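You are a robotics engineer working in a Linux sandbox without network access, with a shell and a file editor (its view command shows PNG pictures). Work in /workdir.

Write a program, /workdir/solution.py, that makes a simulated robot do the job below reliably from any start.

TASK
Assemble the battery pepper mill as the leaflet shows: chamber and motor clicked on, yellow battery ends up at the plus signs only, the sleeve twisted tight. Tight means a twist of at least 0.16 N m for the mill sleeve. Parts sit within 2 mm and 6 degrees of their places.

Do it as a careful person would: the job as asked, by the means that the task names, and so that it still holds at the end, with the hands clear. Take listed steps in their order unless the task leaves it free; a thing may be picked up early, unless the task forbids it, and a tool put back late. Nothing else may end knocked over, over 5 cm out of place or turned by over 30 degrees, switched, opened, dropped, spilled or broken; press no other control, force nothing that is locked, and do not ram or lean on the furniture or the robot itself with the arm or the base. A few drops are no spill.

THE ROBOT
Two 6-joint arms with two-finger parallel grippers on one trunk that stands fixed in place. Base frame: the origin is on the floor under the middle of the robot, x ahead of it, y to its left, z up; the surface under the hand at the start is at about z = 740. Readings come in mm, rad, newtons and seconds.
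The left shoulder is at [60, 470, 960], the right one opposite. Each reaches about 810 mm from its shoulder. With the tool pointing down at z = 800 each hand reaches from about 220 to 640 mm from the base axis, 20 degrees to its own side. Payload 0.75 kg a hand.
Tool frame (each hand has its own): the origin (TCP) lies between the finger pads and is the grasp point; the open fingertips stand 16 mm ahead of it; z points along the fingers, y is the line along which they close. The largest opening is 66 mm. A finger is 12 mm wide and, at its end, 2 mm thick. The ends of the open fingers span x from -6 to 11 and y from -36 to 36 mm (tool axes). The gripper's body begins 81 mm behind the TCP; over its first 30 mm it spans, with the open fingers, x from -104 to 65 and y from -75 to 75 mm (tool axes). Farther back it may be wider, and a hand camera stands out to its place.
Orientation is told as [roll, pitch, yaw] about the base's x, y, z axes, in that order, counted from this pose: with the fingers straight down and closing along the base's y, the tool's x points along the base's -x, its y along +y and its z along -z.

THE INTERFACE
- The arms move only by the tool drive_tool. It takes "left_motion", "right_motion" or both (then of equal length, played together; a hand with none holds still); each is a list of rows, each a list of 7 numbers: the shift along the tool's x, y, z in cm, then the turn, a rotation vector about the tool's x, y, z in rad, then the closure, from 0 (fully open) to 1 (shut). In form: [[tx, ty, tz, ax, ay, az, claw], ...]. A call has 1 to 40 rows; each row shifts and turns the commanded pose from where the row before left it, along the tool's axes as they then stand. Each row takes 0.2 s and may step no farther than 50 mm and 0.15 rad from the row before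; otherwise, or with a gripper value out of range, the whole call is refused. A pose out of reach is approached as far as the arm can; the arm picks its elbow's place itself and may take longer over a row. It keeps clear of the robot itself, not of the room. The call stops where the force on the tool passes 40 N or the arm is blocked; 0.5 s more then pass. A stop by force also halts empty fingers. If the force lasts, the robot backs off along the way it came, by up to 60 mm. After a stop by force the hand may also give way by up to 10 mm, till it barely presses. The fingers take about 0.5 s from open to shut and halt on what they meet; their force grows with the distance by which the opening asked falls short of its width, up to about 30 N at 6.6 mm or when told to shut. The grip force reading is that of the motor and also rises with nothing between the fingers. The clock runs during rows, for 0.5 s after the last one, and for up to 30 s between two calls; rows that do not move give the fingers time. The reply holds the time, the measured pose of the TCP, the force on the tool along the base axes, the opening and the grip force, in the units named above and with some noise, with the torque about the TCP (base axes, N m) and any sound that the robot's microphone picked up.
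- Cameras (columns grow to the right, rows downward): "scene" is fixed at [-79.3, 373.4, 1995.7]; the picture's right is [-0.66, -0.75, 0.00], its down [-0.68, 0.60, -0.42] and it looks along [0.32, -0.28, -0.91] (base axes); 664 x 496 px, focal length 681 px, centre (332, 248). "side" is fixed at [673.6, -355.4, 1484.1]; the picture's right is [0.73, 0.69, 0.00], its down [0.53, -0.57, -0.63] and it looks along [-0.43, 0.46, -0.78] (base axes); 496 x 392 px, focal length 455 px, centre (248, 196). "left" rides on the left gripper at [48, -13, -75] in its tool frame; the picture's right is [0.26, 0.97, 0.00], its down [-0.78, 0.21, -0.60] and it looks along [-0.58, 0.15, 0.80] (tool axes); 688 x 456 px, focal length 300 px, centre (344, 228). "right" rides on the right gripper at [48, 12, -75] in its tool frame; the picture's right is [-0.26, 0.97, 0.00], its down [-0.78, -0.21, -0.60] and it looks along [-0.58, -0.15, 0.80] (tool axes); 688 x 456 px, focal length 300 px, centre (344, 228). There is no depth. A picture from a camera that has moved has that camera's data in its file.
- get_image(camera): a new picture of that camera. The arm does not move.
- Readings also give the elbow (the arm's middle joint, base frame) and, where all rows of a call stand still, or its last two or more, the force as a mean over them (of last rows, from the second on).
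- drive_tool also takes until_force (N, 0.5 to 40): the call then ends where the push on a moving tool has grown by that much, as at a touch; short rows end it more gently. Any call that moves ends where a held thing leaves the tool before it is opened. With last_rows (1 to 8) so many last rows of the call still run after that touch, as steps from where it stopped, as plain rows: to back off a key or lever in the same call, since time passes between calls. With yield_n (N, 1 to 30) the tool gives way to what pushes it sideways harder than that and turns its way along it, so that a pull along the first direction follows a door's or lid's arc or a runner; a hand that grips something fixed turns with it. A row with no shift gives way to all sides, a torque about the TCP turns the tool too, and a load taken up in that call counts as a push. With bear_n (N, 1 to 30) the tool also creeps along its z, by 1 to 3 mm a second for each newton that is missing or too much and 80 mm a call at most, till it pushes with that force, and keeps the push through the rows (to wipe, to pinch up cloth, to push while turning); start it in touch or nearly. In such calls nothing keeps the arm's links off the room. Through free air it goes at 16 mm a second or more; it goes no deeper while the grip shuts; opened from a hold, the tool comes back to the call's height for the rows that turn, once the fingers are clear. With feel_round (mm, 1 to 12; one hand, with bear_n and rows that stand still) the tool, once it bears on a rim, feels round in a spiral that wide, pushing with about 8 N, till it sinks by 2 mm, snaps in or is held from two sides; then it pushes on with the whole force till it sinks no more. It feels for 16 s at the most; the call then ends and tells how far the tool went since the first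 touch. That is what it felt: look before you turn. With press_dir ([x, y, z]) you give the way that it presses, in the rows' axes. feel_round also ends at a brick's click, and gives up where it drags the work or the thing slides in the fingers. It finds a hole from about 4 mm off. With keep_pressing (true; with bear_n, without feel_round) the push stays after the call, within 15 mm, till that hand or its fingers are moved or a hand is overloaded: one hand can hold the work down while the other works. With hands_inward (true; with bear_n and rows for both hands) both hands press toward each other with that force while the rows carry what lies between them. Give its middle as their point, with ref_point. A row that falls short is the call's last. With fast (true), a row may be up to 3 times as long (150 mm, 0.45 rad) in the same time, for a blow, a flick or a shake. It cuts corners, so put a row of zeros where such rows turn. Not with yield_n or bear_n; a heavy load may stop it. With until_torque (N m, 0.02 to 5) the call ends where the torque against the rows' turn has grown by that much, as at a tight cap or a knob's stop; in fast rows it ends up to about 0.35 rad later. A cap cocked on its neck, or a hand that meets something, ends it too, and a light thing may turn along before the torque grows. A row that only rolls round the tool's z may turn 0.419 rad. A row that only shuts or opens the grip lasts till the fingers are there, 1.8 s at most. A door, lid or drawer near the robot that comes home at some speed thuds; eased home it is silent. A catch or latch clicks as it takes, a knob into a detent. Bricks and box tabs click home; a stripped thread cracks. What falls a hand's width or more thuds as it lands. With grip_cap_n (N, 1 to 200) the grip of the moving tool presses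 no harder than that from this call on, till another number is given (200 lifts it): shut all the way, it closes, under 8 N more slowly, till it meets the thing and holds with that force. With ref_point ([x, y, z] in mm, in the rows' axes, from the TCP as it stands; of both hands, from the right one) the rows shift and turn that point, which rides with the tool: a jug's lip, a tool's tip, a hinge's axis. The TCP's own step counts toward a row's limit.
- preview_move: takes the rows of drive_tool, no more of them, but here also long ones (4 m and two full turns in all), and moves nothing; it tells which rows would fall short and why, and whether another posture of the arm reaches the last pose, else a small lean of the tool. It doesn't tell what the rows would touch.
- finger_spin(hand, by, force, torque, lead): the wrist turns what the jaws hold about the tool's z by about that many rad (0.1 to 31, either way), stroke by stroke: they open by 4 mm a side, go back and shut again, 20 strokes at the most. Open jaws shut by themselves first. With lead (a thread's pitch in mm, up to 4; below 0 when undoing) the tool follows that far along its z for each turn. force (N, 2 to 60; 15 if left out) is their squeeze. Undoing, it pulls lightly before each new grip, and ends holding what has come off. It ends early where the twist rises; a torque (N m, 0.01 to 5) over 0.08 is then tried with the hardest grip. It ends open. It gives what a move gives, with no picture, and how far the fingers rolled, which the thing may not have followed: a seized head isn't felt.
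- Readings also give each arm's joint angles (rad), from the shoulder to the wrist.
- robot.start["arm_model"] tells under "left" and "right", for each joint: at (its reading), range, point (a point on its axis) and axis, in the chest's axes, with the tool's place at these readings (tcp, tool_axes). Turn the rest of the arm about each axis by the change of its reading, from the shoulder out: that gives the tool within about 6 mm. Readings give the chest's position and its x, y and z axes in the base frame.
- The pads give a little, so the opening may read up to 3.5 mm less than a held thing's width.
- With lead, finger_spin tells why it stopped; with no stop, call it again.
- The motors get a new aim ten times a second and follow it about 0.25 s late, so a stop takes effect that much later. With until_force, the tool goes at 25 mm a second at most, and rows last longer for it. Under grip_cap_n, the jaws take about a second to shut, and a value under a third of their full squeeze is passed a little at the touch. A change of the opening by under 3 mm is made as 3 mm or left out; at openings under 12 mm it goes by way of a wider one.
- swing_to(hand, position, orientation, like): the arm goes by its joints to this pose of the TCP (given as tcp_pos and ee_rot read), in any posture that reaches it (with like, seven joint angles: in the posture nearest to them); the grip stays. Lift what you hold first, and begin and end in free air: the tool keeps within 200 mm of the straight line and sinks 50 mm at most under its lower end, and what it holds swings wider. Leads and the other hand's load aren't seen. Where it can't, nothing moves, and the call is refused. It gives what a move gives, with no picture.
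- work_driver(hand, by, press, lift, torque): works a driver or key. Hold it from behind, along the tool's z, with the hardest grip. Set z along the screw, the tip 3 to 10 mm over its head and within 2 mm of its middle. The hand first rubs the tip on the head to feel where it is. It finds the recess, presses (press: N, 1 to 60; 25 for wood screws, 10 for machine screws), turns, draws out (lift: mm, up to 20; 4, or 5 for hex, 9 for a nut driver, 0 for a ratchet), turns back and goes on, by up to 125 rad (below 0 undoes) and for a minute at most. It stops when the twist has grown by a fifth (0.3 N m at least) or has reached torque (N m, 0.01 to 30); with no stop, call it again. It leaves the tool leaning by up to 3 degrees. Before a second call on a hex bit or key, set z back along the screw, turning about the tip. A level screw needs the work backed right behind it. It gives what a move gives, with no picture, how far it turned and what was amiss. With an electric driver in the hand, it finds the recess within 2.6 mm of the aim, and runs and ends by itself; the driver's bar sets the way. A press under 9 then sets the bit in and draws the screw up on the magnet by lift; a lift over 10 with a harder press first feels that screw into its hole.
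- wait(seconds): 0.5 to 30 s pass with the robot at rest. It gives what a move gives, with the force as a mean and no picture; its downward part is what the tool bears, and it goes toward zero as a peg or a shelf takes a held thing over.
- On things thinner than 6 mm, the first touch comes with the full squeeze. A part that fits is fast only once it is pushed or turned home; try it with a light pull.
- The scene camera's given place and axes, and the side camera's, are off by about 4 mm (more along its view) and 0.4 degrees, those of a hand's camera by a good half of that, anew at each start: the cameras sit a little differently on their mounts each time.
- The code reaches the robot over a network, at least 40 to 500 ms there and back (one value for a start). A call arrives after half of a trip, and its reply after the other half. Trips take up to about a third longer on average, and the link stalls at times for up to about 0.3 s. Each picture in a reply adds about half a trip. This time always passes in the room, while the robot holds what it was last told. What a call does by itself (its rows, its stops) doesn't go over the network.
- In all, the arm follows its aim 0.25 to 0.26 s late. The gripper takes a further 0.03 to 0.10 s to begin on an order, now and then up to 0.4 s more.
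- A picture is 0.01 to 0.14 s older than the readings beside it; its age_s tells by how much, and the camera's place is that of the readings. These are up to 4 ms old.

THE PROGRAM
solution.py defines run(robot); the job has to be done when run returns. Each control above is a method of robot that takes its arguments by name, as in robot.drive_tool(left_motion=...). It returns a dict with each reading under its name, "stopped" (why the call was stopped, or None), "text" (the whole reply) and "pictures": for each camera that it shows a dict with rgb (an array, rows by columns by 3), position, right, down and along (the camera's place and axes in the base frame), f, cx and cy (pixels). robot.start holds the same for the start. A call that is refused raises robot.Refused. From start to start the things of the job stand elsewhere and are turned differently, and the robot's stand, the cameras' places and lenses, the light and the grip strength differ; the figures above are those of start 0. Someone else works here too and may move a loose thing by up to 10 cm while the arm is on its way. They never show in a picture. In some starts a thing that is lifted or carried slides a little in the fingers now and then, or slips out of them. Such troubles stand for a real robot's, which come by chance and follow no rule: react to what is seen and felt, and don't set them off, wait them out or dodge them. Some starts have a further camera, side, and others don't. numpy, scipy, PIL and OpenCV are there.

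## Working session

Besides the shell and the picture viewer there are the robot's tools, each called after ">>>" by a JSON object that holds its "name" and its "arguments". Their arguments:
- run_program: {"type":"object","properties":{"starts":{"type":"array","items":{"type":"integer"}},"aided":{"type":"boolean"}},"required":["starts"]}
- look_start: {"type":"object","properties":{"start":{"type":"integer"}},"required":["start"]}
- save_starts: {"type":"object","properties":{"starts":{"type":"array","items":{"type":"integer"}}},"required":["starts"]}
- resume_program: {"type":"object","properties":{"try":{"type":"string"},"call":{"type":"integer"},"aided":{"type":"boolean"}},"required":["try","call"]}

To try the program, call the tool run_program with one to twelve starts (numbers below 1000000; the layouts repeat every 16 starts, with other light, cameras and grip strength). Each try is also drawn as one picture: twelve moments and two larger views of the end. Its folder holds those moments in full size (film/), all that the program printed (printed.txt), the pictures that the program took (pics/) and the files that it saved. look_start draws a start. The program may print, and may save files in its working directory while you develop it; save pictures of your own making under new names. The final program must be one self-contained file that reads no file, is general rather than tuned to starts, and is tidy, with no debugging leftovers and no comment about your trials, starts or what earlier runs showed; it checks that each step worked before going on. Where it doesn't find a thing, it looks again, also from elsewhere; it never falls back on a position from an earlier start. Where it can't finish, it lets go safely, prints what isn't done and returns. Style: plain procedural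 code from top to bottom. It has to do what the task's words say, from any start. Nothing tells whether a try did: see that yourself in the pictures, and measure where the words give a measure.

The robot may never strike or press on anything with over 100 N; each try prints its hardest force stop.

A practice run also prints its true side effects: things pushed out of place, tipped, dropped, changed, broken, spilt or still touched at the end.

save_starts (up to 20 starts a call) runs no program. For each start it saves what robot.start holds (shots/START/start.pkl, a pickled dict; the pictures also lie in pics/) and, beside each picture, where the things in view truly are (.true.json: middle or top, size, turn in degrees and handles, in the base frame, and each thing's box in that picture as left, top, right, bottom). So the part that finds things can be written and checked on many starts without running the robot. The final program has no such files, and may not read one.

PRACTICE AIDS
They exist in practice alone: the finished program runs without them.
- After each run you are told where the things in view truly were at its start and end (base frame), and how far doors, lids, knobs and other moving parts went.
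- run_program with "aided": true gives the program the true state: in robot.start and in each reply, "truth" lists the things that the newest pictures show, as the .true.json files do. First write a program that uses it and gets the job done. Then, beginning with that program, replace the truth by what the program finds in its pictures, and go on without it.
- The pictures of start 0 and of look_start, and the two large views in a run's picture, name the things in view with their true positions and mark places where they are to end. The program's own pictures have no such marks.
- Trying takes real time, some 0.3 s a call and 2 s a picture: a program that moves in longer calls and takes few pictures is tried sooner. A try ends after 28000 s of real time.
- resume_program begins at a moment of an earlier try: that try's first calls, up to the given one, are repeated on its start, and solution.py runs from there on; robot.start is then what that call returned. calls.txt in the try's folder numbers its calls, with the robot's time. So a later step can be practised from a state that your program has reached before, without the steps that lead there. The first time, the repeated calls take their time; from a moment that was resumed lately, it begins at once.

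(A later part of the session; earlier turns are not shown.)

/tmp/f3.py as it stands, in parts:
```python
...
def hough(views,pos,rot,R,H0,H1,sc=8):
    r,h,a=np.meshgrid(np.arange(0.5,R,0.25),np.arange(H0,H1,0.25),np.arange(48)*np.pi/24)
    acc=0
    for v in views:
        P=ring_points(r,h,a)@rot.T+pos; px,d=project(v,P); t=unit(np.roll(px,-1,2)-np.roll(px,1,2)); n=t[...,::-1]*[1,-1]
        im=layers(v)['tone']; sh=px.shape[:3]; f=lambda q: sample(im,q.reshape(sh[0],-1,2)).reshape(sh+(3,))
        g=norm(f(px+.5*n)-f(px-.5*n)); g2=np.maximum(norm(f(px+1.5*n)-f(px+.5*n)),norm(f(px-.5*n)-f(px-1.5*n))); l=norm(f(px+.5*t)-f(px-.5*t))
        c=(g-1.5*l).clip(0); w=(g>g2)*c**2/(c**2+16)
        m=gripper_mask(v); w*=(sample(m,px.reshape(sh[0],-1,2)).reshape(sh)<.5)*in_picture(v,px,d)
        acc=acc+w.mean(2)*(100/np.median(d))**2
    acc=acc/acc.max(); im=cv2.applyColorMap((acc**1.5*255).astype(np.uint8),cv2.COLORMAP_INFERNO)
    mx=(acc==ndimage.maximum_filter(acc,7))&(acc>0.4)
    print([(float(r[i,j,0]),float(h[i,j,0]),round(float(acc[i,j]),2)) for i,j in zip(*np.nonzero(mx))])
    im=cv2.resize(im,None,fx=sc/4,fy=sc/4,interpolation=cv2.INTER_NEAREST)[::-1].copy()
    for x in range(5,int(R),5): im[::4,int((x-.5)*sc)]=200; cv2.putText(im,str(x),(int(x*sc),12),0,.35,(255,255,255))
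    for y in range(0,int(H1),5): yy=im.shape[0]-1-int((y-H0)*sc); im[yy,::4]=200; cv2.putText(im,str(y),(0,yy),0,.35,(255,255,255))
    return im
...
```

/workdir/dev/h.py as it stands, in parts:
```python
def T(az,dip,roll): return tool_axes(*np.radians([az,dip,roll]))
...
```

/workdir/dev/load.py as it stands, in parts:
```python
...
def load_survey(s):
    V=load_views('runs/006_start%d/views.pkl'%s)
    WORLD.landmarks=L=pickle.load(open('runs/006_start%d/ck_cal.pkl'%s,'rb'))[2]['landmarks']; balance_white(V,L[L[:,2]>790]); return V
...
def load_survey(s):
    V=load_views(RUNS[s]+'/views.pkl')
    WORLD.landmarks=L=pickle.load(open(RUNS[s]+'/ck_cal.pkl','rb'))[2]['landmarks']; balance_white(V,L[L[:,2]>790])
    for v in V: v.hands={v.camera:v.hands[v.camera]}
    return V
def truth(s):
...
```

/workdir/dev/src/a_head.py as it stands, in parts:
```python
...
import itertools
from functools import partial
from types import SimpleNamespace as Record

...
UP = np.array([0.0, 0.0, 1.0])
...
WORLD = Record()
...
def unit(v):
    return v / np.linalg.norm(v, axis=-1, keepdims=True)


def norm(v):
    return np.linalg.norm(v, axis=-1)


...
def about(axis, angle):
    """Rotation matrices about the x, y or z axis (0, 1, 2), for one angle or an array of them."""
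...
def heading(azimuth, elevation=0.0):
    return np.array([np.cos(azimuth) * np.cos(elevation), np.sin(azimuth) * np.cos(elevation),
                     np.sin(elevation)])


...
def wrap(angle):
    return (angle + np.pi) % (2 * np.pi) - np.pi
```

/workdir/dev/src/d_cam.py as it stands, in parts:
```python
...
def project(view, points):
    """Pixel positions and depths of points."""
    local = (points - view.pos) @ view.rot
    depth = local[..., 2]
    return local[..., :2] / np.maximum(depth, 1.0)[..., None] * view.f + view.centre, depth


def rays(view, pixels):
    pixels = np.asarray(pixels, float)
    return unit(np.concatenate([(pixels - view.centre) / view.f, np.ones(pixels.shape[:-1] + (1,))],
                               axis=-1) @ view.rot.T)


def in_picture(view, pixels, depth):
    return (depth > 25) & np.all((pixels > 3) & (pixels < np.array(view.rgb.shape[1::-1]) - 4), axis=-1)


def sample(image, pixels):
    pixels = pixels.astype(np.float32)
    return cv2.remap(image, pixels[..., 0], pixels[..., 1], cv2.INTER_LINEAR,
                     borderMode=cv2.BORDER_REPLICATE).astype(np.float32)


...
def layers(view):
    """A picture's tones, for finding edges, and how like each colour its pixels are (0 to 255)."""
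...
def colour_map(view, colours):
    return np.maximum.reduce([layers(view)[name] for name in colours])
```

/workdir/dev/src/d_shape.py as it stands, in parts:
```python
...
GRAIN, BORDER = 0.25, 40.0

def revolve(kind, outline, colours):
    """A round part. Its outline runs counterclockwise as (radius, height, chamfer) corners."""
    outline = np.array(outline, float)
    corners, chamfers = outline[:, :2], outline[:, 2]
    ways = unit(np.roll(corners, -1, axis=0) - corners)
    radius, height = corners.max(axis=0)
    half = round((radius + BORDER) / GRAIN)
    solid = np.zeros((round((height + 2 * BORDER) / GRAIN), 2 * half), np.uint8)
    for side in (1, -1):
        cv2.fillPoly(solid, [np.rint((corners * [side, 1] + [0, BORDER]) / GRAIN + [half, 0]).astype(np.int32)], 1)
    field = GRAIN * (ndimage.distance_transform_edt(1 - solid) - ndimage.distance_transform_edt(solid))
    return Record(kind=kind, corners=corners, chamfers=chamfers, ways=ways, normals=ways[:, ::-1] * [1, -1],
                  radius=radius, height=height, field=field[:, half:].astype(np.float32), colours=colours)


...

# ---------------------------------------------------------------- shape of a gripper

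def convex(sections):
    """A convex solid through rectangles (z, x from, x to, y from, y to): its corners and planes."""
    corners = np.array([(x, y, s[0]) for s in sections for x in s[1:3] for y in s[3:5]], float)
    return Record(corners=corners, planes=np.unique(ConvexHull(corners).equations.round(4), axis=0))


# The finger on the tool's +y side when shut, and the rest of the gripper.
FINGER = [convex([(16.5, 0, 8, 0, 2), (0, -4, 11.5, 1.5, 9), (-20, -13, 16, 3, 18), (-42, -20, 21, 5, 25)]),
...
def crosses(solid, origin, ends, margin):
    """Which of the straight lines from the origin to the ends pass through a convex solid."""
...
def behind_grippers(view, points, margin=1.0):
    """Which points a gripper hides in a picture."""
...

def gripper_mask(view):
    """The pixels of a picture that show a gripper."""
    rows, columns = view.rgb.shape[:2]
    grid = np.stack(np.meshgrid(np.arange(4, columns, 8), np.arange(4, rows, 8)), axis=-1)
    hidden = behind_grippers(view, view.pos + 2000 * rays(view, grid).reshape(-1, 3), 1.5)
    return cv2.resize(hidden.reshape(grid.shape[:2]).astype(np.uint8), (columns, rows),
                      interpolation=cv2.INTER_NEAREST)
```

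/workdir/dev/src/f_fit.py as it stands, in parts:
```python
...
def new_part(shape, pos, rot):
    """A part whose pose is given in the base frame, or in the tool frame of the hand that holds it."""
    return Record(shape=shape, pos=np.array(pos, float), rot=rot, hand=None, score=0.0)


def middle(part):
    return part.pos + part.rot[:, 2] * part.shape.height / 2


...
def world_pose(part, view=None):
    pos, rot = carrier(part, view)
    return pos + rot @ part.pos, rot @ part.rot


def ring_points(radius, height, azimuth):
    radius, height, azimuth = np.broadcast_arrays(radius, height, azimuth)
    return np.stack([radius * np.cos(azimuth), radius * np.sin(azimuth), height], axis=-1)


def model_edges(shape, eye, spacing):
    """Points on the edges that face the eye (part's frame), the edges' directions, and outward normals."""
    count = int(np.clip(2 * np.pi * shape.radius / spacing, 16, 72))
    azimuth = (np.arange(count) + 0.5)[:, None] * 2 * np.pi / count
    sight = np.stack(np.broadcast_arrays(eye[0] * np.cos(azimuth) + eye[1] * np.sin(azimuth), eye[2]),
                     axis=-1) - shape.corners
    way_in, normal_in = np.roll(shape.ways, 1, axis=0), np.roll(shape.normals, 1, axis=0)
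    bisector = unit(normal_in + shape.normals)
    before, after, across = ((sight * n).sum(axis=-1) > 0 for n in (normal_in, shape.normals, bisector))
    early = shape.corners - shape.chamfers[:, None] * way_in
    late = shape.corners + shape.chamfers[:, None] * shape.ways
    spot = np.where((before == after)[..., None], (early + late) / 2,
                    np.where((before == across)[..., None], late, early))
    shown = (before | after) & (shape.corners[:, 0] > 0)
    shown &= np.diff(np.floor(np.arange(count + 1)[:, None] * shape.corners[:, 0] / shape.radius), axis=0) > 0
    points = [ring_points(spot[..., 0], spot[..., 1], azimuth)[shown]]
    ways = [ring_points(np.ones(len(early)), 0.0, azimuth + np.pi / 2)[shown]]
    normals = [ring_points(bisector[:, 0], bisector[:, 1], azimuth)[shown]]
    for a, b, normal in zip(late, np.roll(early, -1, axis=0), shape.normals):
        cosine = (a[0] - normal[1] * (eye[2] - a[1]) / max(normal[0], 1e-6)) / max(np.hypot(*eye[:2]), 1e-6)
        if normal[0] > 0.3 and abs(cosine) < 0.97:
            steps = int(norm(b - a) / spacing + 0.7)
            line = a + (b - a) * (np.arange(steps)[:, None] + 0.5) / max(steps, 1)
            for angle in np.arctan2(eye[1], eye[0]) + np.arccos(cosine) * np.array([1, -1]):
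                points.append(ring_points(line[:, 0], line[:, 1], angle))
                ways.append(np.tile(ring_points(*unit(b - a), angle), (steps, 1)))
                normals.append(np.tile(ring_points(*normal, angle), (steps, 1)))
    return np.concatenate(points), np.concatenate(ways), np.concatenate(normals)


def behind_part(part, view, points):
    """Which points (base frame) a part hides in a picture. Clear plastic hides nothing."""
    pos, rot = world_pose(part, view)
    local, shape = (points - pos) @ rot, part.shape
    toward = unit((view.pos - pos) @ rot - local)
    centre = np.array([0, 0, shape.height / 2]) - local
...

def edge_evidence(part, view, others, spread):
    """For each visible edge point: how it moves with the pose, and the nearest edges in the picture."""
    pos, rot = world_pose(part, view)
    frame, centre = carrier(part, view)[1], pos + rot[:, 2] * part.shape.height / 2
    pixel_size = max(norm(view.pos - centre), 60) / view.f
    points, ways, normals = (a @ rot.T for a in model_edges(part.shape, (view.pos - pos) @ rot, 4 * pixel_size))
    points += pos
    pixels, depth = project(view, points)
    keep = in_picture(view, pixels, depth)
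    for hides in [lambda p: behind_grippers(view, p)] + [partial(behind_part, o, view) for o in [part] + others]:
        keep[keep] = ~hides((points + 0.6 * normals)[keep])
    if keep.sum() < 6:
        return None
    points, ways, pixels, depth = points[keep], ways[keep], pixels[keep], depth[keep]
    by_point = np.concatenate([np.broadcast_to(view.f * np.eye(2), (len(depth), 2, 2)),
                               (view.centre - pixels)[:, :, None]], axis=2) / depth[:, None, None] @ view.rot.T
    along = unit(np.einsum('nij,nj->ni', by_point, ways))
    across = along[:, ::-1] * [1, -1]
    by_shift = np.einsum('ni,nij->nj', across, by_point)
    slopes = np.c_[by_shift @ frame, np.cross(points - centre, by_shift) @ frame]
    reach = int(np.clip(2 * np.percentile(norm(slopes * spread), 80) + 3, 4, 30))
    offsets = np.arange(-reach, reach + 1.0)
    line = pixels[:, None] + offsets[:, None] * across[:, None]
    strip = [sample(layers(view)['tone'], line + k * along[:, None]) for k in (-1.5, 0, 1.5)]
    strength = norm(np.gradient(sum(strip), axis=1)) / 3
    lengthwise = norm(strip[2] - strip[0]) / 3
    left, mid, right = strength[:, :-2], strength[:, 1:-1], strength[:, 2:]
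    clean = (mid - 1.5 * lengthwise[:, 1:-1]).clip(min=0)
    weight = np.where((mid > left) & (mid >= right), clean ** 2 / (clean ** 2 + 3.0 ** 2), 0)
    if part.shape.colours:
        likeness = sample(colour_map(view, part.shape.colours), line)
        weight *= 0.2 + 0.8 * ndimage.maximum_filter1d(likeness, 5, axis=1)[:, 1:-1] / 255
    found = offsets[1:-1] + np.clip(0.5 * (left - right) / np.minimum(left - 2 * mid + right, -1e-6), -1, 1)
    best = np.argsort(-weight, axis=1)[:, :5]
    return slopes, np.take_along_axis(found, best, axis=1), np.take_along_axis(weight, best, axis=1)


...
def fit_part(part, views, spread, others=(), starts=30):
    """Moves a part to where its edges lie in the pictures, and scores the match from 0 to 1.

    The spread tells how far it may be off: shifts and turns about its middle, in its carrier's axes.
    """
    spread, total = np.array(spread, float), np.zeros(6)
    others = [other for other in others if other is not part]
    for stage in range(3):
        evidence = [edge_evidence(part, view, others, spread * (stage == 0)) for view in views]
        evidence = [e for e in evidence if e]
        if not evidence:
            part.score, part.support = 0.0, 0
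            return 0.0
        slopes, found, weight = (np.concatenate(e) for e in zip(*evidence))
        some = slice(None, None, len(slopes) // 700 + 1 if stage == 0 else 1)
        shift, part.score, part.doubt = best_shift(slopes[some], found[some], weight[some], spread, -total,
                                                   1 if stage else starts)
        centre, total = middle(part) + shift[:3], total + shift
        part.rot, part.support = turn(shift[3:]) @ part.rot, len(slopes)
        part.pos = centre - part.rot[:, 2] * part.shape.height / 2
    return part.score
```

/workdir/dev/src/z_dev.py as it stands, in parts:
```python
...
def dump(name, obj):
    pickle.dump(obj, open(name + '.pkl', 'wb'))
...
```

View /workdir/dev/m1.png

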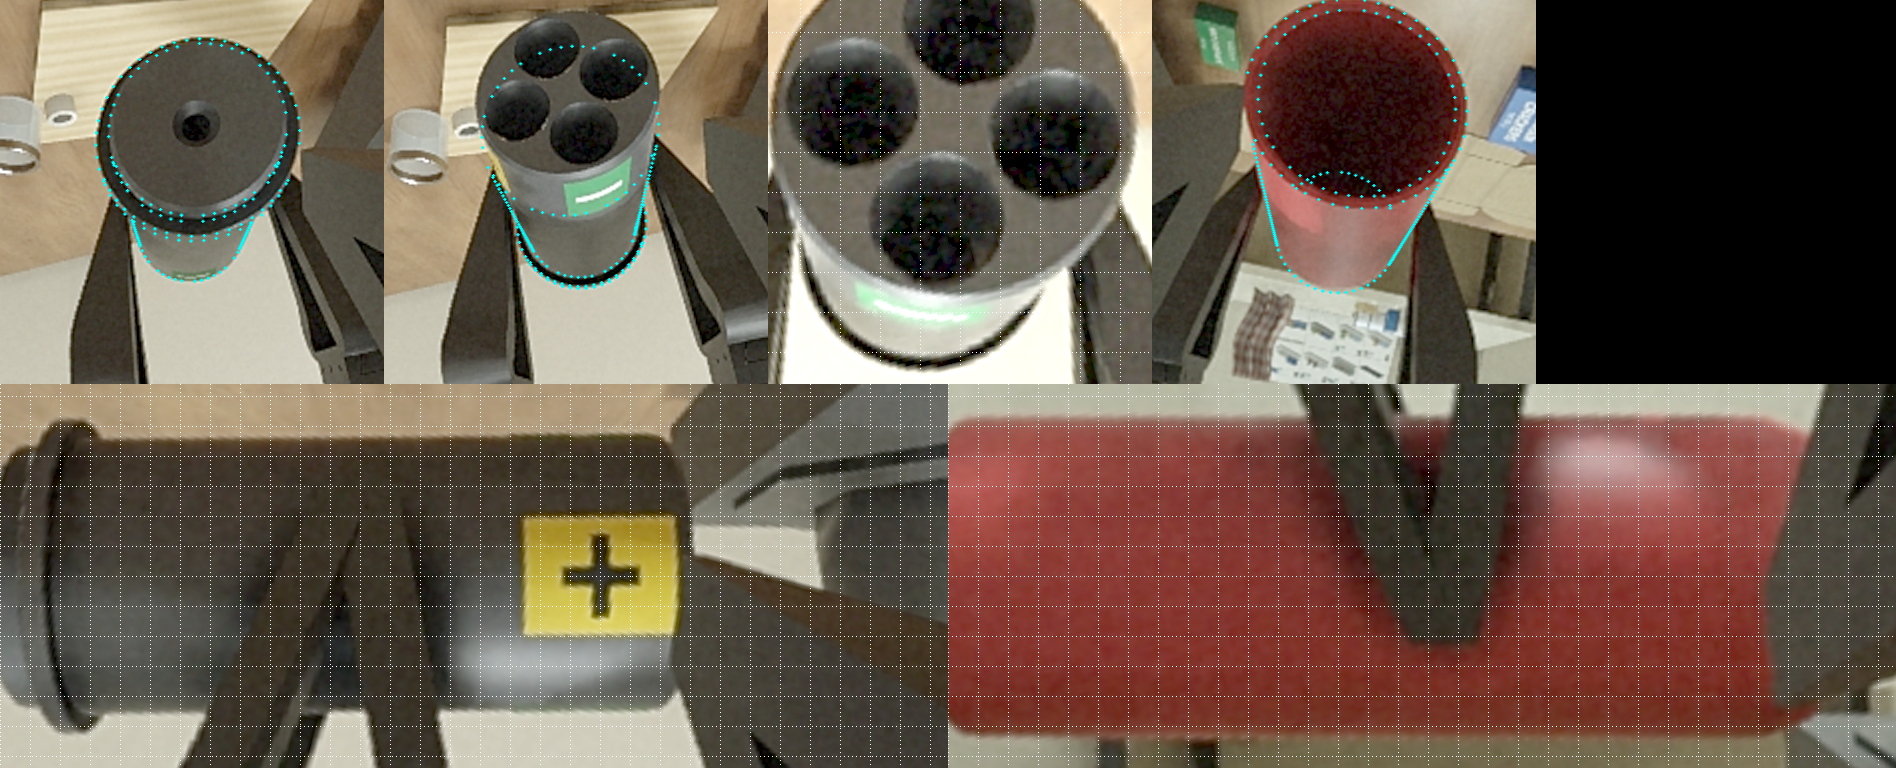

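```bash
cd /workdir; python3 - <<'E'
p='/workdir/dev/src/d_shape.py'; s=open(p).read()
a=s.index("def revolve"); b=s.index("# ---------------------------------------------------------------- shape of a gripper")
s=s[:a]+'''def ring_points(radius, height, azimuth):
    radius, height, azimuth = np.broadcast_arrays(radius, height, azimuth)
    return np.stack([radius * np.cos(azimuth), radius * np.sin(azimuth), height], axis=-1)


def revolve(name, outline, zones, marks=None):
    """A round part. Its outline runs counterclockwise as (radius, height, chamfer) corners.

    Zones tell its colours from one height to another; marks are further edges on its surface.
    """
    outline = np.array(outline, float)
    corners, chamfers = outline[:, :2], outline[:, 2]
    ways = unit(np.roll(corners, -1, axis=0) - corners)
    radius, height = corners.max(axis=0)
    half = round((radius + BORDER) / GRAIN)
    solid = np.zeros((round((height + 2 * BORDER) / GRAIN), 2 * half), np.uint8)
    for side in (1, -1):
        cv2.fillPoly(solid, [np.rint((corners * [side, 1] + [0, BORDER]) / GRAIN + [half, 0]).astype(np.int32)], 1)
    field = GRAIN * (ndimage.distance_transform_edt(1 - solid) - ndimage.distance_transform_edt(solid))
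    return Record(name=name, corners=corners, chamfers=chamfers, ways=ways, normals=ways[:, ::-1] * [1, -1],
                  radius=radius, height=height, field=field[:, half:].astype(np.float32), zones=zones, marks=marks)


def shape_distance(shape, points):
    """Signed distance of points (in the part's frame) from its surface, up to about BORDER."""
    rows, columns = shape.field.shape
    row = np.clip((points[..., 2] + BORDER) / GRAIN + 0.5, 0, rows - 1).astype(int)
    column = np.clip(np.hypot(points[..., 0], points[..., 1]) / GRAIN + 0.5, 0, columns - 1).astype(int)
    return shape.field[row, column]


# The motor's x axis points at a plus label. The wells at the plus labels come first.
WELL_AZIMUTHS = np.radians([0, 180, 90, 270])
WELLS = ring_points(12.7, 105.0, WELL_AZIMUTHS)
LABEL_FROM, LABEL_TO, LABEL_SPAN = 80.0, 102.0, 0.39


def motor_marks():
    """Points, directions and normals along the rims of the wells and the borders of the labels."""
    around, across = np.arange(20) * np.pi / 10, np.linspace(-0.7, 0.7, 5) * LABEL_SPAN
    heights, marks = np.linspace(LABEL_FROM + 3, LABEL_TO - 3, 6), []
    for well, azimuth in zip(WELLS, WELL_AZIMUTHS):
        marks.append((well + ring_points(8.4, 0.0, around), ring_points(1.0, 0.0, around + np.pi / 2), UP))
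        marks.append((ring_points(22.5, LABEL_FROM, azimuth + across),
                      ring_points(1.0, 0.0, azimuth + across + np.pi / 2), heading(azimuth)))
        for border in (azimuth - LABEL_SPAN, azimuth + LABEL_SPAN):
            marks.append((ring_points(22.5, heights, border), UP, heading(border)))
    return np.concatenate([np.broadcast_arrays(*mark) for mark in marks], axis=1)


FOOT = revolve('foot', [(0, 0, 0), (26, 0, 1), (26, 33, 0), (21.7, 33, 0), (21.7, 41, 1.2), (13.3, 41, 1.2),
                        (13.3, 25, 0), (0, 25, 0)], [(['red'], 0, 41)])
RING = revolve('burr ring', [(8.3, 0, 0), (13, 0, 1.2), (13, 15.5, 1.2), (8.3, 15.5, 1.2)], [(['pale'], 0, 16)])
SHAFT = revolve('burr shaft', [(0, 0, 0), (8, 0, 1), (8, 7, 0), (3.8, 18, 0), (2.8, 18, 0), (2.8, 26, 0),
                               (5.8, 29.5, 0), (5.8, 42, 0), (2.7, 42, 0), (2.7, 58, 1.2), (0, 58, 0)],
                [(['pale'], 0, 18), (['pale'], 28, 42)])
CHAMBER = revolve('chamber', [(22, 0, 0), (25.5, 0, 0), (26, 37, 0), (26, 45, 0.7), (22, 45, 1.2), (22, 37, 0)],
                  [(['pale'], 0, 45)])
MOTOR = revolve('motor', [(0, 0, 0), (21.7, 0, 1.2), (21.7, 5, 0), (26, 5, 0.7), (26, 9, 0.7), (22.5, 9, 0),
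                          (22.5, 105, 1.2), (0, 105, 0)],
                [(['dark'], 0, 75), (['green', 'yellow'], LABEL_FROM, LABEL_TO)], motor_marks())
BATTERY = revolve('battery', [(0, 0, 0), (7, 0, 0.5), (7, 35, 0), (7, 49, 0.7), (2.5, 49, 0), (2.5, 50.5, 0),
                              (0, 50.5, 0)], [(['green'], 0, 35), (['yellow'], 35, 49)])
SLEEVE = revolve('sleeve', [(23, 0, 0), (26, 0, 0.5), (26, 133, 0), (21, 141, 0), (8, 141, 0), (8, 146, 0),
                            (0, 146, 0), (0, 120, 0), (23, 120, 0)], [(['red'], 0, 141)])


'''+s[b:]
open(p,'w').write(s)
p='/workdir/dev/src/f_fit.py'; s=open(p).read()
a=s.index('def ring_points'); b=s.index('def model_edges')
s=s[:a]+s[b:]
s=s.replace("""    return np.concatenate(points), np.concatenate(ways), np.concatenate(normals)
""","""    edges = np.array([np.concatenate(points), np.concatenate(ways), np.concatenate(normals)])
    if shape.marks is not None:
        facing = (unit(eye - shape.marks[0]) * shape.marks[2]).sum(axis=1) > 0.25
        edges = np.concatenate([edges, shape.marks[:, facing]], axis=1)
    return edges
""")
s=s.replace("""    if part.shape.colours:
        likeness = sample(colour_map(view, part.shape.colours), line)""","""    if part.shape is not CHAMBER:
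        likeness = sample(colour_map(view, [c for zone in part.shape.zones for c in zone[0]]), line)""")
s=s.replace("""    pixels, depth = project(view, points)
    keep = in_picture(view, pixels, depth)
    for hides in [lambda p: behind_grippers(view, p)] + [partial(behind_part, o, view) for o in [part] + others]:
        keep[keep] = ~hides((points + 0.6 * normals)[keep])
    if keep.sum() < 6:
        return None
    points, ways, pixels, depth = points[keep], ways[keep], pixels[keep], depth[keep]
""","""    keep = visible(view, points + 0.6 * normals, [part] + others)
    if keep.sum() < 6:
        return None
    points, ways = points[keep], ways[keep]
    pixels, depth = project(view, points)
""")
s=s.replace("def edge_evidence","""def visible(view, points, parts):
    \"\"\"Which points a picture shows, with the grippers and these parts in the way.\"\"\"
    shown = in_picture(view, *project(view, points))
    shown[shown] = ~behind_grippers(view, points[shown])
    for part in parts:
        shown[shown] = ~behind_part(part, view, points[shown])
    return shown


def turn_to_labels(motor, views, others):
    \"\"\"Turns the motor's model about its axis until its labels lie on those in the pictures.\"\"\"
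    azimuths = np.radians(np.arange(0, 360, 3))
    sign, seen = np.zeros(len(azimuths)), np.zeros(len(azimuths))
    for view, height in itertools.product(views, (LABEL_FROM + 3, LABEL_TO - 3)):
        pos, rot = world_pose(motor, view)
        points = pos + ring_points(23.0, height, azimuths) @ rot.T
        facing = (unit(view.pos - points) * (ring_points(1.0, 0.0, azimuths) @ rot.T)).sum(axis=1)
        weight, pixels = facing.clip(min=0) * visible(view, points, others), project(view, points)[0][None]
        sign += weight * (sample(layers(view)['yellow'], pixels) - sample(layers(view)['green'], pixels))[0] / 255
        seen += weight
    off = azimuths[:60, None] - azimuths
    pattern = np.sign(np.cos(2 * off)) * (np.abs(wrap(4 * off)) < 4 * LABEL_SPAN)
    match = 2 * pattern @ sign - np.abs(pattern) @ seen
    if np.abs(sign).sum() > 3:
        motor.rot = motor.rot @ about(2, wrap(2 * azimuths[match.argmax()]) / 2)


def edge_evidence""")
s=s.replace("""    for stage in range(3):
""","""    if part.shape is MOTOR:
        turn_to_labels(part, views, others)
    for stage in range(3):
""")
open(p,'w').write(s)
p='/workdir/dev/src/a_head.py'; s=open(p).read()
s=s.replace("from functools import partial\n","")
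open(p,'w').write(s)
E
cat > dev/src/g_find.py <<'E'
# ---------------------------------------------------------------- finding things on the table

TABLE, BOARD, CRADLE = 740.0, 750.0, 759.0
AREA_LOW, AREA_HIGH = np.array([160.0, -480.0]), np.array([740.0, 600.0])
VOXEL, CELL = 3.5, 2.0


def mean_colours(views, points, colours):
    """How like each colour some points look, on average over the pictures that show them."""
    flat = points.reshape(-1, 3).astype(np.float32)
    total, count = np.zeros((len(flat), len(colours)), np.float32), np.full(len(flat), 0.3, np.float32)
    for view in views:
        pixels, depth = project(view, flat)
        index = np.flatnonzero(in_picture(view, pixels, depth))
        columns, rows = np.rint(pixels[index]).astype(int).T
        clear = covered_pixels(view, WORLD.stands)[rows, columns] == 0
        total[index[clear]] += np.dstack([layers(view)[c] for c in colours])[rows[clear], columns[clear]]
        count[index[clear]] += 1
    return {c: (total[:, i] / count / 255).reshape(points.shape[:-1]) for i, c in enumerate(colours)}


def find_stands(views):
    """The standing leaflets, each from a plane of printed points and the white paper along it."""
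    rng, stands = np.random.default_rng(0), []
    points = WORLD.landmarks[WORLD.landmarks[:, 2] > TABLE + 40]
    WORLD.stands = []
    while len(points) >= 12:
        a, b, c = points[rng.integers(len(points), size=(3, 400))]
        normals = unit(np.cross(b - a, c - a) + 1e-9)
        on_plane = np.abs(normals @ points.T - (normals * a).sum(axis=1, keepdims=True)) < 3
        on_plane &= (np.abs(np.abs(normals[:, 2:]) - 0.4) < 0.3)
        printed = points[on_plane[on_plane.sum(axis=1).argmax()]]
        if len(printed) < 12 or np.ptp(printed[:, 2]) < 60:
            break
        centre = np.median(printed, axis=0)
        normal = np.linalg.svd(printed - printed.mean(axis=0), full_matrices=False)[2][2]
        normal *= np.sign(normal[2])
        across = unit(np.cross(UP, normal))
        rising = np.cross(normal, across) / np.cross(normal, across)[2]
        base = centre - normal * np.dot(centre - printed.mean(axis=0), normal) + (TABLE - centre[2]) * rising
        spots = np.arange(-450.0, 450.0, 5)
        paper = mean_colours(views, base + spots[:, None, None] * across
                             + np.arange(8.0, 40, 4)[:, None] * rising, ['pale'])['pale'].mean(axis=1) > 0.45
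        known = np.percentile((printed - base) @ across, [3, 97])
        runs = ndimage.label(ndimage.binary_closing(paper | ((spots > known[0]) & (spots < known[1])), np.ones(7)))[0]
        ends = spots[runs == runs[np.abs(spots - known.mean()).argmin()]][[0, -1]] + [-5, 5]
        ridge = max(printed[:, 2].max() + 15 - TABLE, 265) * rising
        stands.append(hull([base + end * across + step for end in ends
                            for step in (-10 * rising, ridge, ridge * [2, 2, 0] - 10 * UP)]))
        points = points[solid_distance(stands[-1], points) > 15]
    WORLD.stands = stands


def cells(points):
    """Indices into the height map."""
    index = np.clip((points[..., :2] - AREA_LOW) / CELL + 0.5, 0, np.array(WORLD.floor.shape) - 1).astype(int)
    return index[..., 0], index[..., 1]


def grid_points(low, high, step, heights):
    return np.stack(np.meshgrid(np.arange(low[0], high[0], step), np.arange(low[1], high[1], step), heights,
                                indexing='ij'), axis=-1)


def find_boards(views):
    """The height map of the table with the boards on it."""
    wood = mean_colours(views, grid_points(AREA_LOW, AREA_HIGH, CELL, [BOARD])[:, :, 0], ['board'])['board']
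    wood = cv2.morphologyEx(cv2.morphologyEx((wood > 0.4).astype(np.uint8), cv2.MORPH_CLOSE, np.ones((5, 5))),
                            cv2.MORPH_OPEN, np.ones((7, 7)))
    boards = np.zeros_like(wood)
    for outline in cv2.findContours(wood, cv2.RETR_EXTERNAL, cv2.CHAIN_APPROX_SIMPLE)[0]:
        box = cv2.boxPoints(cv2.minAreaRect(outline))
        filled = cv2.contourArea(outline) > 0.7 * cv2.contourArea(box)
        if cv2.contourArea(outline) * CELL ** 2 > 80 * 80:
            cv2.fillPoly(boards, [np.rint(box).astype(np.int32) if filled else outline], 1)
    WORLD.floor = np.where(cv2.dilate(boards, np.ones((3, 3))) > 0, BOARD, TABLE)


def add_cradle(battery):
    """Enters the four posts that a battery lies between into the height map."""
    along, across = np.meshgrid(np.r_[13.5:19:1.0, -18.5:-13:1.0], np.r_[7.5:14:1.0, -13.5:-7:1.0])
    axis = battery.rot[:, 2]
    WORLD.floor[cells(middle(battery) + along[..., None] * axis + across[..., None] * np.cross(UP, axis))] = CRADLE


def colour_volume(views, low, high):
    points = grid_points(low, high, VOXEL, np.arange(TABLE + 2, TABLE + 66, VOXEL))
    return Record(points=points, colours=mean_colours(views, points, ['red', 'green', 'yellow', 'pale', 'dark']))


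def take_out(volume, part):
    """Removes the colour that a known part accounts for."""
    local = (volume.points - part.pos) @ part.rot
    within = ((np.hypot(local[..., 0], local[..., 1]) < part.shape.radius + 4)
              & (np.abs(local[..., 2] - part.shape.height / 2) < part.shape.height / 2 + 4))
    for colour in volume.colours.values():
        colour[within] = 0


def upright_to(axes):
    """Rotations that take the z axis to these directions."""
    return about(2, np.arctan2(axes[..., 1], axes[..., 0])) @ about(1, np.arccos(axes[..., 2].clip(-1, 1)))


def resting_height(shape, axes):
    """How high a part's middle lies over its lowest point."""
    rise = axes[..., 2, None]
    return (shape.corners[:, 0] * np.sqrt(1 - rise.clip(-1, 1) ** 2)
            - (shape.corners[:, 1] - shape.height / 2) * rise).max(axis=-1)


def colour_guesses(shape, volume, count):
    """Likely resting poses of a part: its colours have to fill it and to end at its surface."""
    rng = np.random.default_rng(0)
    cloud = rng.uniform(-1, 1, (40000, 3)) * (np.array([shape.radius, shape.radius, shape.height / 2]) + 12)
    heights = cloud[:, 2] + shape.height / 2
    gaps = shape_distance(shape, np.c_[cloud[:, :2], heights])
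    outside = np.abs(cloud[:, 2]) > shape.height / 2
    outside |= norm(cloud[:, :2]) > shape.radius * (shape is not SHAFT)
    fields = [np.maximum.reduce([volume.colours[c] for c in zone[0]]) for zone in shape.zones]
    either = np.maximum.reduce(fields)
    probes = [(field, cloud[(gaps < 0) & (heights > low) & (heights < high)][:40], 1 / len(fields))
              for field, (_, low, high) in zip(fields, shape.zones)]
    probes.append((either, cloud[outside & (gaps > 4) & (gaps < 12)][:50], -0.8))

    def scores(centres, axes):
        total = np.zeros(len(centres))
        for field, points, weight in probes:
            index = np.rint((centres[:, None] + points @ upright_to(axes).transpose(0, 2, 1)
                             - volume.points[0, 0, 0]) / VOXEL).astype(int)
            inside = np.all((index >= 0) & (index < field.shape), axis=-1)
            values = field[tuple(np.clip(index, 0, np.array(field.shape) - 1).transpose(2, 0, 1))]
            total += weight * (values * inside).sum(axis=1) / (inside.sum(axis=1) + 1)
        return total

    def rest(centres, axes, floors):
        return np.c_[centres[:, :2], floors + resting_height(shape, axes)]

    size = max(1, int(shape.radius / VOXEL))
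    seeds = ndimage.uniform_filter(either, size)[:, :, 1:].max(axis=2)
    seeds -= 0.7 * ndimage.uniform_filter(seeds, 3 * size + 8)
    seeds = np.where(seeds == ndimage.maximum_filter(seeds, size // 2 + 2), seeds, -1)
    seeds = volume.points[:, :, 0].reshape(-1, 3)[np.argsort(-seeds.ravel())[:120]]
    lying = [heading(a) for a in np.arange(16) * np.pi / 8]
    axes = np.array([UP, -UP] + lying + [unit(UP + 0.45 * way) for way in lying[::2]])
    centres, axes = np.repeat(seeds, len(axes), axis=0), np.tile(axes, (len(seeds), 1))
    floors = WORLD.floor[cells(centres)] - 1
    value = scores(rest(centres, axes, floors), axes)
    for keep, step in zip((600, 400, 300, 200, 200, 150, 150, 150, 150, 150), 0.8 ** np.arange(10)):
        best = np.argsort(-value)[:keep]
        centres, axes, floors, value = centres[best], axes[best], floors[best], value[best]
        for _ in range(5):
            tried = (centres + step * (2 + shape.height / 12) * rng.normal(size=(keep, 3)),
                     unit(axes + 0.12 * step * rng.normal(size=(keep, 3)) * [1, 1, 0.4]),
                     np.clip(floors + 4 * step * rng.normal(size=keep), TABLE - 1, BOARD))
            gain = scores(rest(*tried), tried[1])
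            better = gain > value
            for kept, new in zip((centres, axes, floors, value), tried + (gain,)):
                kept[better] = new[better]
    centres, guesses = rest(centres, axes, floors), []
    while len(guesses) < count and value.max() > 0.05:
        i = value.argmax()
        guess = new_part(shape, centres[i] - axes[i] * shape.height / 2, upright_to(axes[i]))
        guess.colour = value[i]
        guesses.append(guess)
        value[(norm(centres - centres[i]) < 6 + shape.height / 6) & (axes @ axes[i] > 0.85)] = 0
    return guesses


def best_views(part, views, others, count=8):
    """The pictures that show most of a part, and from nearest."""
    cloud = middle(part) + 0.6 * part.shape.radius * np.vstack([np.eye(3), -np.eye(3)])
    worth = [visible(view, cloud, others).mean() / norm(view.pos - middle(part)) for view in views]
    return [views[i] for i in np.argsort(worth)[::-1][:count] if worth[i] > 0]


def flipped(part):
    rot = part.rot @ about(0, np.pi)
    twin = new_part(part.shape, middle(part) - rot[:, 2] * part.shape.height / 2, rot)
    twin.colour = part.colour
    return twin


def find_part(shape, volume, views, known):
    """The best match for a part that is not among the known ones, or None."""
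    guesses = colour_guesses(shape, volume, 8 if shape in (RING, SHAFT, CHAMBER) else 3)
    if shape in (FOOT, SLEEVE, CHAMBER):
        guesses += [flipped(guess) for guess in guesses[:3]]
    for guess in guesses:
        wobble = 3.0 / max(shape.height / 2, shape.radius + 5)
        fit_part(guess, best_views(guess, views, known), [2.5, 2.5, 2.5, wobble, wobble, wobble], known)
        lowest = middle(guess)[2] - resting_height(shape, guess.rot[:, 2])
        guess.worth = (guess.score + 0.3 * guess.colour) * (TABLE - 5 < lowest < BOARD + 6) * (guess.support > 60)
        print('DEV guess', shape.name, middle(guess), guess.rot[:, 2], '%.2f %.2f %d' % (guess.score, guess.colour, guess.support))  # DEV
    return max(guesses, key=lambda guess: guess.worth, default=None)


E
python3 - <<'E'
p='/workdir/dev/src/d_shape.py'; s=open(p).read()
a=s.index("def convex"); b=s.index("# The finger on the tool's")
s=s[:a]+'''def hull(corners):
    corners = np.array(corners, float)
    return Record(corners=corners, planes=np.unique(ConvexHull(corners).equations.round(5), axis=0))


def convex(sections):
    """A convex solid through rectangles (z, x from, x to, y from, y to)."""
    return hull([(x, y, s[0]) for s in sections for x in s[1:3] for y in s[3:5]])


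def solid_distance(solid, points):
    """Signed distance from a convex solid; near its edges it comes out a little short."""
    return (points @ solid.planes[:, :3].T + solid.planes[:, 3]).max(axis=-1)


'''+s[b:]
a=s.index("def gripper_mask")
s=s[:a]+'''def covered_pixels(view, solids=()):
    """The pixels of a picture that show a gripper or one of these solids."""
    rows, columns = view.rgb.shape[:2]
    grid = np.stack(np.meshgrid(np.arange(4, columns, 8), np.arange(4, rows, 8)), axis=-1)
    ends = view.pos + 2000 * rays(view, grid).reshape(-1, 3)
    hidden = behind_grippers(view, ends, 1.5)
    for solid in solids:
        hidden |= crosses(solid, view.pos, ends, 3.0)
    return cv2.resize(hidden.reshape(grid.shape[:2]).astype(np.uint8), (columns, rows),
                      interpolation=cv2.INTER_NEAREST)


'''
open(p,'w').write(s)
E
sed -i 's/gripper_mask(view)/covered_pixels(view)/' dev/src/e_cal.py; sed -i 's/gripper_mask(v)/covered_pixels(v)/' /tmp/f3.py
cat > /tmp/d1.py <<'E'
exec(open('dev/load.py').read())
KEY={'foot':FOOT,'sleeve':SLEEVE,'motor':MOTOR,'battery':BATTERY,'ring':RING,'shaft':SHAFT,'chamber':CHAMBER}
LOG=[]
def print(*a): LOG.append(' '.join(str(x) for x in a))
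for s in map(int,sys.argv[1:]):
    V=load_survey(s); T=truth(s); t=time.time()
    find_stands(V); find_boards(V); vol=colour_volume(V,AREA_LOW,AREA_HIGH); t1=time.time()-t
    known=[]; out='L%d stands %d %s t%.0f '%(s,len(WORLD.stands),(WORLD.stands[0].corners.mean(0)[:2]-T['leaflet'][0][:2]).round() if 'leaflet' in T else '',t1); bad=[]
    for k in ['sleeve','foot','motor']+['battery']*4+['ring','chamber','shaft']:
        LOG.clear(); P=find_part(KEY[k],vol,V,known)
        if P is None: out+=k+' NONE '; continue
        take_out(vol,P); known.append(P); e=min(norm(middle(P)-x) for x in T[k]) if k in T else -1
        out+='| %s %.0f %.2f %.0f '%(k[:3],e,P.worth,np.degrees(np.arccos(P.rot[2,2])))
        if e>5: bad+=LOG+[str(T[k])]
    builtins.print(out,'t%.0f'%(time.time()-t)); [builtins.print('    ',l) for l in bad]
    pickle.dump(([(p.shape.name,p.pos,p.rot) for p in known],WORLD.floor,WORLD.stands),open('/tmp/found%d.pkl'%s,'wb'))
E
export OMP_NUM_THREADS=1 OPENBLAS_NUM_THREADS=1; python3 /tmp/d1.py 0 1 > /tmp/o1 2>&1 & python3 /tmp/d1.py 7 12; wait; cat /tmp/o1
```

```text
L7 stands 1 [53.  4.] t3 | sle 262 0.34 5 | foo 285 0.40 93 | mot 770 0.20 163 | bat 5 0.76 90 | bat 4 0.74 89 | bat 5 0.74 89 | bat 4 0.68 90 | rin 4 0.57 23 | cha 4 0.37 3 | sha 4 0.58 0  t9
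     DEV guess sleeve [ 529.8  -206.03  817.27] [ 0.22 -0.    0.98] 0.04 0.67 1193
     DEV guess sleeve [430.27  -2.11 815.75] [0.03 0.07 1.  ] 0.14 0.65 795
     DEV guess sleeve [ 462.4  -281.62  826.64] [-0.45 -0.09  0.89] 0.08 0.62 1578
     DEV guess sleeve [ 532.4  -207.06  818.98] [-0.19 -0.03 -0.98] 0.06 0.67 1175
     DEV guess sleeve [430.57  -2.31 817.91] [-0.04 -0.07 -1.  ] 0.10 0.65 808
     DEV guess sleeve [ 462.42 -281.76  826.53] [ 0.45  0.09 -0.89] 0.09 0.62 1402
     [array([ 497., -252.,  775.])]
     DEV guess foot [ 483.23 -286.75  778.41] [-0.46 -0.37  0.81] 0.14 0.67 1044
     DEV guess foot [ 483.34 -288.45  774.58] [-0.42 -0.9  -0.06] 0.20 0.66 813
     DEV guess foot [ 483.09 -282.62  776.34] [-0.92  0.4   0.07] 0.17 0.63 917
     DEV guess foot [ 483.26 -285.11  781.27] [ 0.42  0.3  -0.86] 0.14 0.67 504
     DEV guess foot [ 484.09 -287.43  774.44] [ 0.43  0.9  -0.  ] 0.19 0.66 622
     DEV guess foot [ 484.99 -283.39  778.18] [ 0.9  -0.42 -0.09] 0.15 0.63 578
     [array([427.,  -9., 760.])]
     DEV guess motor [ 280.08 -480.75  797.84] [-0.06 -0.28 -0.96] 0.08 0.41 339
     DEV guess motor [138.58 -12.57 798.38] [ 0.25 -0.28  0.93] 0.02 0.32 188
     DEV guess motor [ 553.54 -408.43  768.75] [-0.22 -0.97 -0.15] 0.02 0.29 944
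     [array([344., 286., 764.])]
     DEV guess battery [ 350.24 -263.08  757.67] [ 1.   -0.1   0.01] 0.55 0.63 437
     DEV guess battery [ 354.71 -217.26  757.86] [ 1.  -0.1 -0. ] 0.55 0.63 462
     DEV guess battery [ 345.68 -309.04  757.7 ] [ 1.   -0.1   0.01] 0.58 0.61 456
     [array([ 356., -174.,  757.]), array([ 351., -219.,  757.]), array([ 346., -265.,  757.]), array([ 341., -311.,  757.])]
L12 stands 1 [51. -2.] t3 | sle 185 0.28 161 | foo 193 0.41 89 | mot 505 0.15 96 | bat 3 0.72 90 | bat 2 0.73 90 | bat 2 0.70 90 | bat 1 0.66 90 | rin 5 0.89 177 | cha 755 0.34 92 | sha 3 0.57 92  t8
     DEV guess sleeve [534.33 -96.59 815.52] [ 0.19 -0.03  0.98] 0.06 0.63 945
     DEV guess sleeve [ 491.38 -142.5   819.71] [-0.08 -0.01 -1.  ] 0.09 0.62 1139
     DEV guess sleeve [419.27  40.65 817.8 ] [0.23 0.23 0.94] 0.08 0.59 836
     DEV guess sleeve [534.13 -96.68 815.81] [-0.19  0.03 -0.98] 0.06 0.63 992
     DEV guess sleeve [ 493.52 -143.66  820.29] [ 0.1  -0.04  0.99] 0.08 0.62 1165
     DEV guess sleeve [420.15  42.3  821.58] [-0.23 -0.24 -0.94] 0.10 0.59 859
     [array([ 513., -111.,  776.])]
     DEV guess foot [ 484.48 -147.36  775.37] [-0.63 -0.77 -0.03] 0.21 0.65 855
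     DEV guess foot [532.86 -83.45 768.46] [ 0.47 -0.04  0.88] 0.06 0.61 710
     DEV guess foot [538.53 -73.05 763.75] [0.21 0.11 0.97] 0.06 0.61 741
     DEV guess foot [ 485.05 -146.74  775.1 ] [0.63 0.77 0.01] 0.22 0.65 545
     DEV guess foot [534.05 -84.35 772.72] [-0.39  0.01 -0.92] 0.11 0.61 425
     DEV guess foot [540.69 -73.09 764.59] [-0.3   0.01 -0.95] 0.09 0.61 442
     [array([407.,  29., 760.])]
     DEV guess motor [ 270.11 -419.27  796.67] [-0.1  -0.04 -0.99] 0.05 0.33 528
     DEV guess motor [ 228.76 -430.02  767.06] [ 0.95  0.3  -0.11] 0.06 0.32 508
     DEV guess motor [142.13  65.76 802.18] [ 0.33 -0.16  0.93] 0.01 0.29 166
     [array([481.,   8., 764.])]
     DEV guess chamber [ 754.72 -483.09  771.22] [-0.32  0.95  0.03] 0.08 0.76 497
     DEV guess chamber [ 757.6  -359.72  768.85] [-0.9   0.43  0.09] 0.09 0.69 642
     DEV guess chamber [ 750.45 -347.99  778.23] [-0.86  0.5  -0.13] 0.07 0.62 671
     DEV guess chamber [ 754.2  -410.18  765.48] [-0.98  0.21  0.05] 0.06 0.61 530
     DEV guess chamber [ 746.82 -384.06  776.38] [-0.88  0.47  0.08] 0.06 0.61 586
     DEV guess chamber [ 742.32 -497.85  766.66] [ 0.3   0.96 -0.01] 0.02 0.60 386
     DEV guess chamber [ 737.39 -483.68  781.6 ] [-0.4  -0.14  0.91] 0.07 0.58 426
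     DEV guess chamber [ 747.23 -487.19  773.99] [0.3  0.01 0.95] 0.08 0.58 420
     DEV guess chamber [ 754.97 -482.99  770.9 ] [ 0.33 -0.94 -0.04] 0.11 0.76 485
     DEV guess chamber [ 757.71 -360.55  769.15] [ 0.89 -0.45 -0.09] 0.09 0.69 684
     DEV guess chamber [ 750.09 -347.11  777.24] [ 0.85 -0.52  0.09] 0.09 0.62 679
     [array([406., 186., 772.])]
L0 stands 1 [52.  4.] t3 | sle 233 0.35 2 | foo 238 0.38 94 | mot 18 0.26 77 | bat 2 0.63 90 | bat 1 0.62 89 | bat 1 0.61 88 | bat 1 0.59 88 | rin 1 0.73 166 | cha 661 0.34 86 | sha 525 0.33 92  t8
     DEV guess sleeve [371.92 134.61 813.3 ] [0.03 0.01 1.  ] 0.15 0.69 1173
     DEV guess sleeve [361.02 132.68 812.93] [ 0.17  0.02 -0.98] 0.14 0.62 1072
     DEV guess sleeve [387.84 -94.01 818.25] [-0.19  0.17  0.97] 0.07 0.62 956
     DEV guess sleeve [371.64 134.8  812.64] [-0.03 -0.02 -1.  ] 0.12 0.69 1066
     DEV guess sleeve [362.18 131.63 812.73] [-0.14 -0.04  0.99] 0.14 0.62 1207
     DEV guess sleeve [386.52 -94.5  818.44] [ 0.16 -0.13 -0.98] 0.07 0.62 870
     [array([430., -88., 776.])]
     DEV guess foot [ 389.96 -104.    774.6 ] [-0.94 -0.33 -0.07] 0.19 0.62 707
     DEV guess foot [479.47 -65.81 779.14] [ 0.25 -0.11  0.96] 0.08 0.60 808
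     DEV guess foot [ 392.07 -104.77  776.23] [-0.52  0.43  0.74] 0.09 0.60 845
     DEV guess foot [ 390.47 -103.87  775.01] [ 0.95  0.32 -0.06] 0.14 0.62 562
     DEV guess foot [476.61 -66.68 777.71] [-0.22  0.1  -0.97] 0.11 0.60 489
     DEV guess foot [ 393.63 -104.32  774.98] [ 0.46 -0.48 -0.74] 0.13 0.60 484
     [array([371., 133., 760.])]
     DEV guess motor [268.21 166.85 781.78] [-0.8   0.55  0.23] 0.15 0.37 1121
     DEV guess motor [155.72 225.09 793.4 ] [-0.01 -0.01 -1.  ] 0.03 0.35 177
     DEV guess motor [143.35 159.47 802.72] [ 0.05 -0.39  0.92] 0.03 0.33 343
     [array([269., 162., 764.])]
     DEV guess chamber [ 753.01 -375.2   767.01] [ 0.81  0.58 -0.07] 0.07 0.61 568
     DEV guess chamber [ 752.99 -284.75  765.37] [ 0.65 -0.76 -0.03] 0.06 0.58 682
     DEV guess chamber [ 719.07 -310.23  777.66] [ 0.1  -0.35  0.93] 0.05 0.55 734
     DEV guess chamber [ 725.83 -300.64  775.85] [-0.54 -0.84 -0.  ] 0.06 0.53 706
     DEV guess chamber [ 684.07 -490.33  783.95] [-0.43  0.39  0.81] 0.04 0.53 442
     DEV guess chamber [ 734.74 -356.7   761.83] [-0.65 -0.76 -0.07] 0.06 0.52 622
     DEV guess chamber [ 716.43 -317.05  773.72] [-0.88  0.46  0.11] 0.07 0.51 712
     DEV guess chamber [ 732.16 -304.22  766.72] [-0.08  0.99  0.07] 0.19 0.49 680
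     DEV guess chamber [ 753.22 -374.81  766.31] [-0.81 -0.57  0.1 ] 0.06 0.61 559
     DEV guess chamber [ 753.26 -286.27  765.8 ] [-0.63  0.77  0.11] 0.08 0.58 689
     DEV guess chamber [ 718.31 -309.34  777.66] [-0.07  0.36 -0.93] 0.06 0.55 707
     [array([394., 264., 772.])]
     DEV guess burr shaft [ 718.4  -346.4   751.06] [-0.1   0.99 -0.04] 0.13 0.64 518
     DEV guess burr shaft [ 722.78 -383.58  751.16] [-0.64 -0.77  0.02] 0.08 0.63 489
     DEV guess burr shaft [ 717.95 -339.57  752.61] [-0.99  0.13 -0.04] 0.07 0.61 533
     DEV guess burr shaft [ 731.83 -334.28  771.1 ] [0.16 0.07 0.98] 0.07 0.60 514
     DEV guess burr shaft [ 718.32 -370.16  749.91] [-0.94  0.34  0.08] 0.07 0.59 481
     DEV guess burr shaft [ 727.42 -337.67  754.66] [ 1.    0.06 -0.04] 0.07 0.59 485
     DEV guess burr shaft [ 719.54 -352.42  753.24] [-0.73 -0.68  0.09] 0.06 0.58 535
     DEV guess burr shaft [ 720.6  -415.19  753.93] [-0.92  0.21  0.33] 0.07 0.58 491
     [array([440.,  98., 769.])]
L1 stands 2 [44.  0.] t3 | sle 150 0.34 8 | foo 184 0.56 88 | mot 9 0.35 84 | bat 4 0.57 90 | bat 4 0.56 88 | bat 3 0.55 88 | bat 4 0.53 90 | rin 5 0.53 15 | cha 1 0.59 1 | sha 5 0.50 0  t8
     DEV guess sleeve [474.15 139.84 816.61] [0.08 0.12 0.99] 0.14 0.66 1144
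     DEV guess sleeve [512.54  24.62 815.14] [ 0.04 -0.06  1.  ] 0.05 0.65 913
     DEV guess sleeve [461.55 137.98 809.43] [ 0.13 -0.02 -0.99] 0.08 0.64 1098
     DEV guess sleeve [473.48 137.31 816.85] [-0.08 -0.08 -0.99] 0.13 0.66 1096
     DEV guess sleeve [513.06  24.79 816.17] [-0.05  0.06 -1.  ] 0.06 0.65 909
     DEV guess sleeve [461.01 135.63 814.58] [-0.16  0.03  0.99] 0.15 0.64 1208
     [array([491.,  -4., 776.])]
     DEV guess foot [457.26 -48.56 779.22] [-0.56 -0.83  0.05] 0.23 0.65 742
     DEV guess foot [511.09  26.94 785.11] [ 0.59 -0.42  0.69] 0.16 0.62 741
     DEV guess foot [457.9  -50.23 781.47] [ 0.61 -0.03  0.79] 0.11 0.62 791
     DEV guess foot [457.28 -48.01 778.94] [0.57 0.82 0.03] 0.37 0.65 512
     DEV guess foot [508.56  28.9  781.96] [-0.45  0.44 -0.78] 0.17 0.62 498
     DEV guess foot [454.69 -50.   778.52] [-0.56  0.06 -0.82] 0.16 0.62 474
     [array([472., 134., 760.])]
     DEV guess motor [506.91 246.65 772.69] [ 0.95 -0.3   0.11] 0.24 0.36 1254
     DEV guess motor [ 163.43 -233.12  797.22] [ 0.3  -0.28 -0.91] 0.01 0.33 139
     DEV guess motor [ 166.67 -454.71  801.55] [0.55 0.12 0.83] 0.07 0.33 122
     [array([507., 246., 764.])]
     DEV guess burr ring [153.49 573.59 753.32] [0.85 0.51 0.09] 0.00 0.61 29
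     DEV guess burr ring [177.79 560.09 756.63] [-0.23  0.66  0.71] 0.17 0.61 33
     DEV guess burr ring [579.74 100.59 752.55] [-0.07 -0.25  0.96] 0.35 0.61 249
     DEV guess burr ring [578.93  98.57 760.34] [ 0.63 -0.11  0.77] 0.30 0.59 239
     DEV guess burr ring [173.31 561.95 752.87] [-0.02  0.95  0.32] 0.27 0.58 35
     DEV guess burr ring [161.09 568.51 749.97] [ 0.09 -0.33  0.94] 0.08 0.57 34
     DEV guess burr ring [579.27  98.96 757.09] [ 0.6  -0.76 -0.24] 0.19 0.57 271
     DEV guess burr ring [580.79  98.51 761.48] [-0.91  0.4   0.09] 0.20 0.56 238
     [array([582.,  99., 748.])]
```

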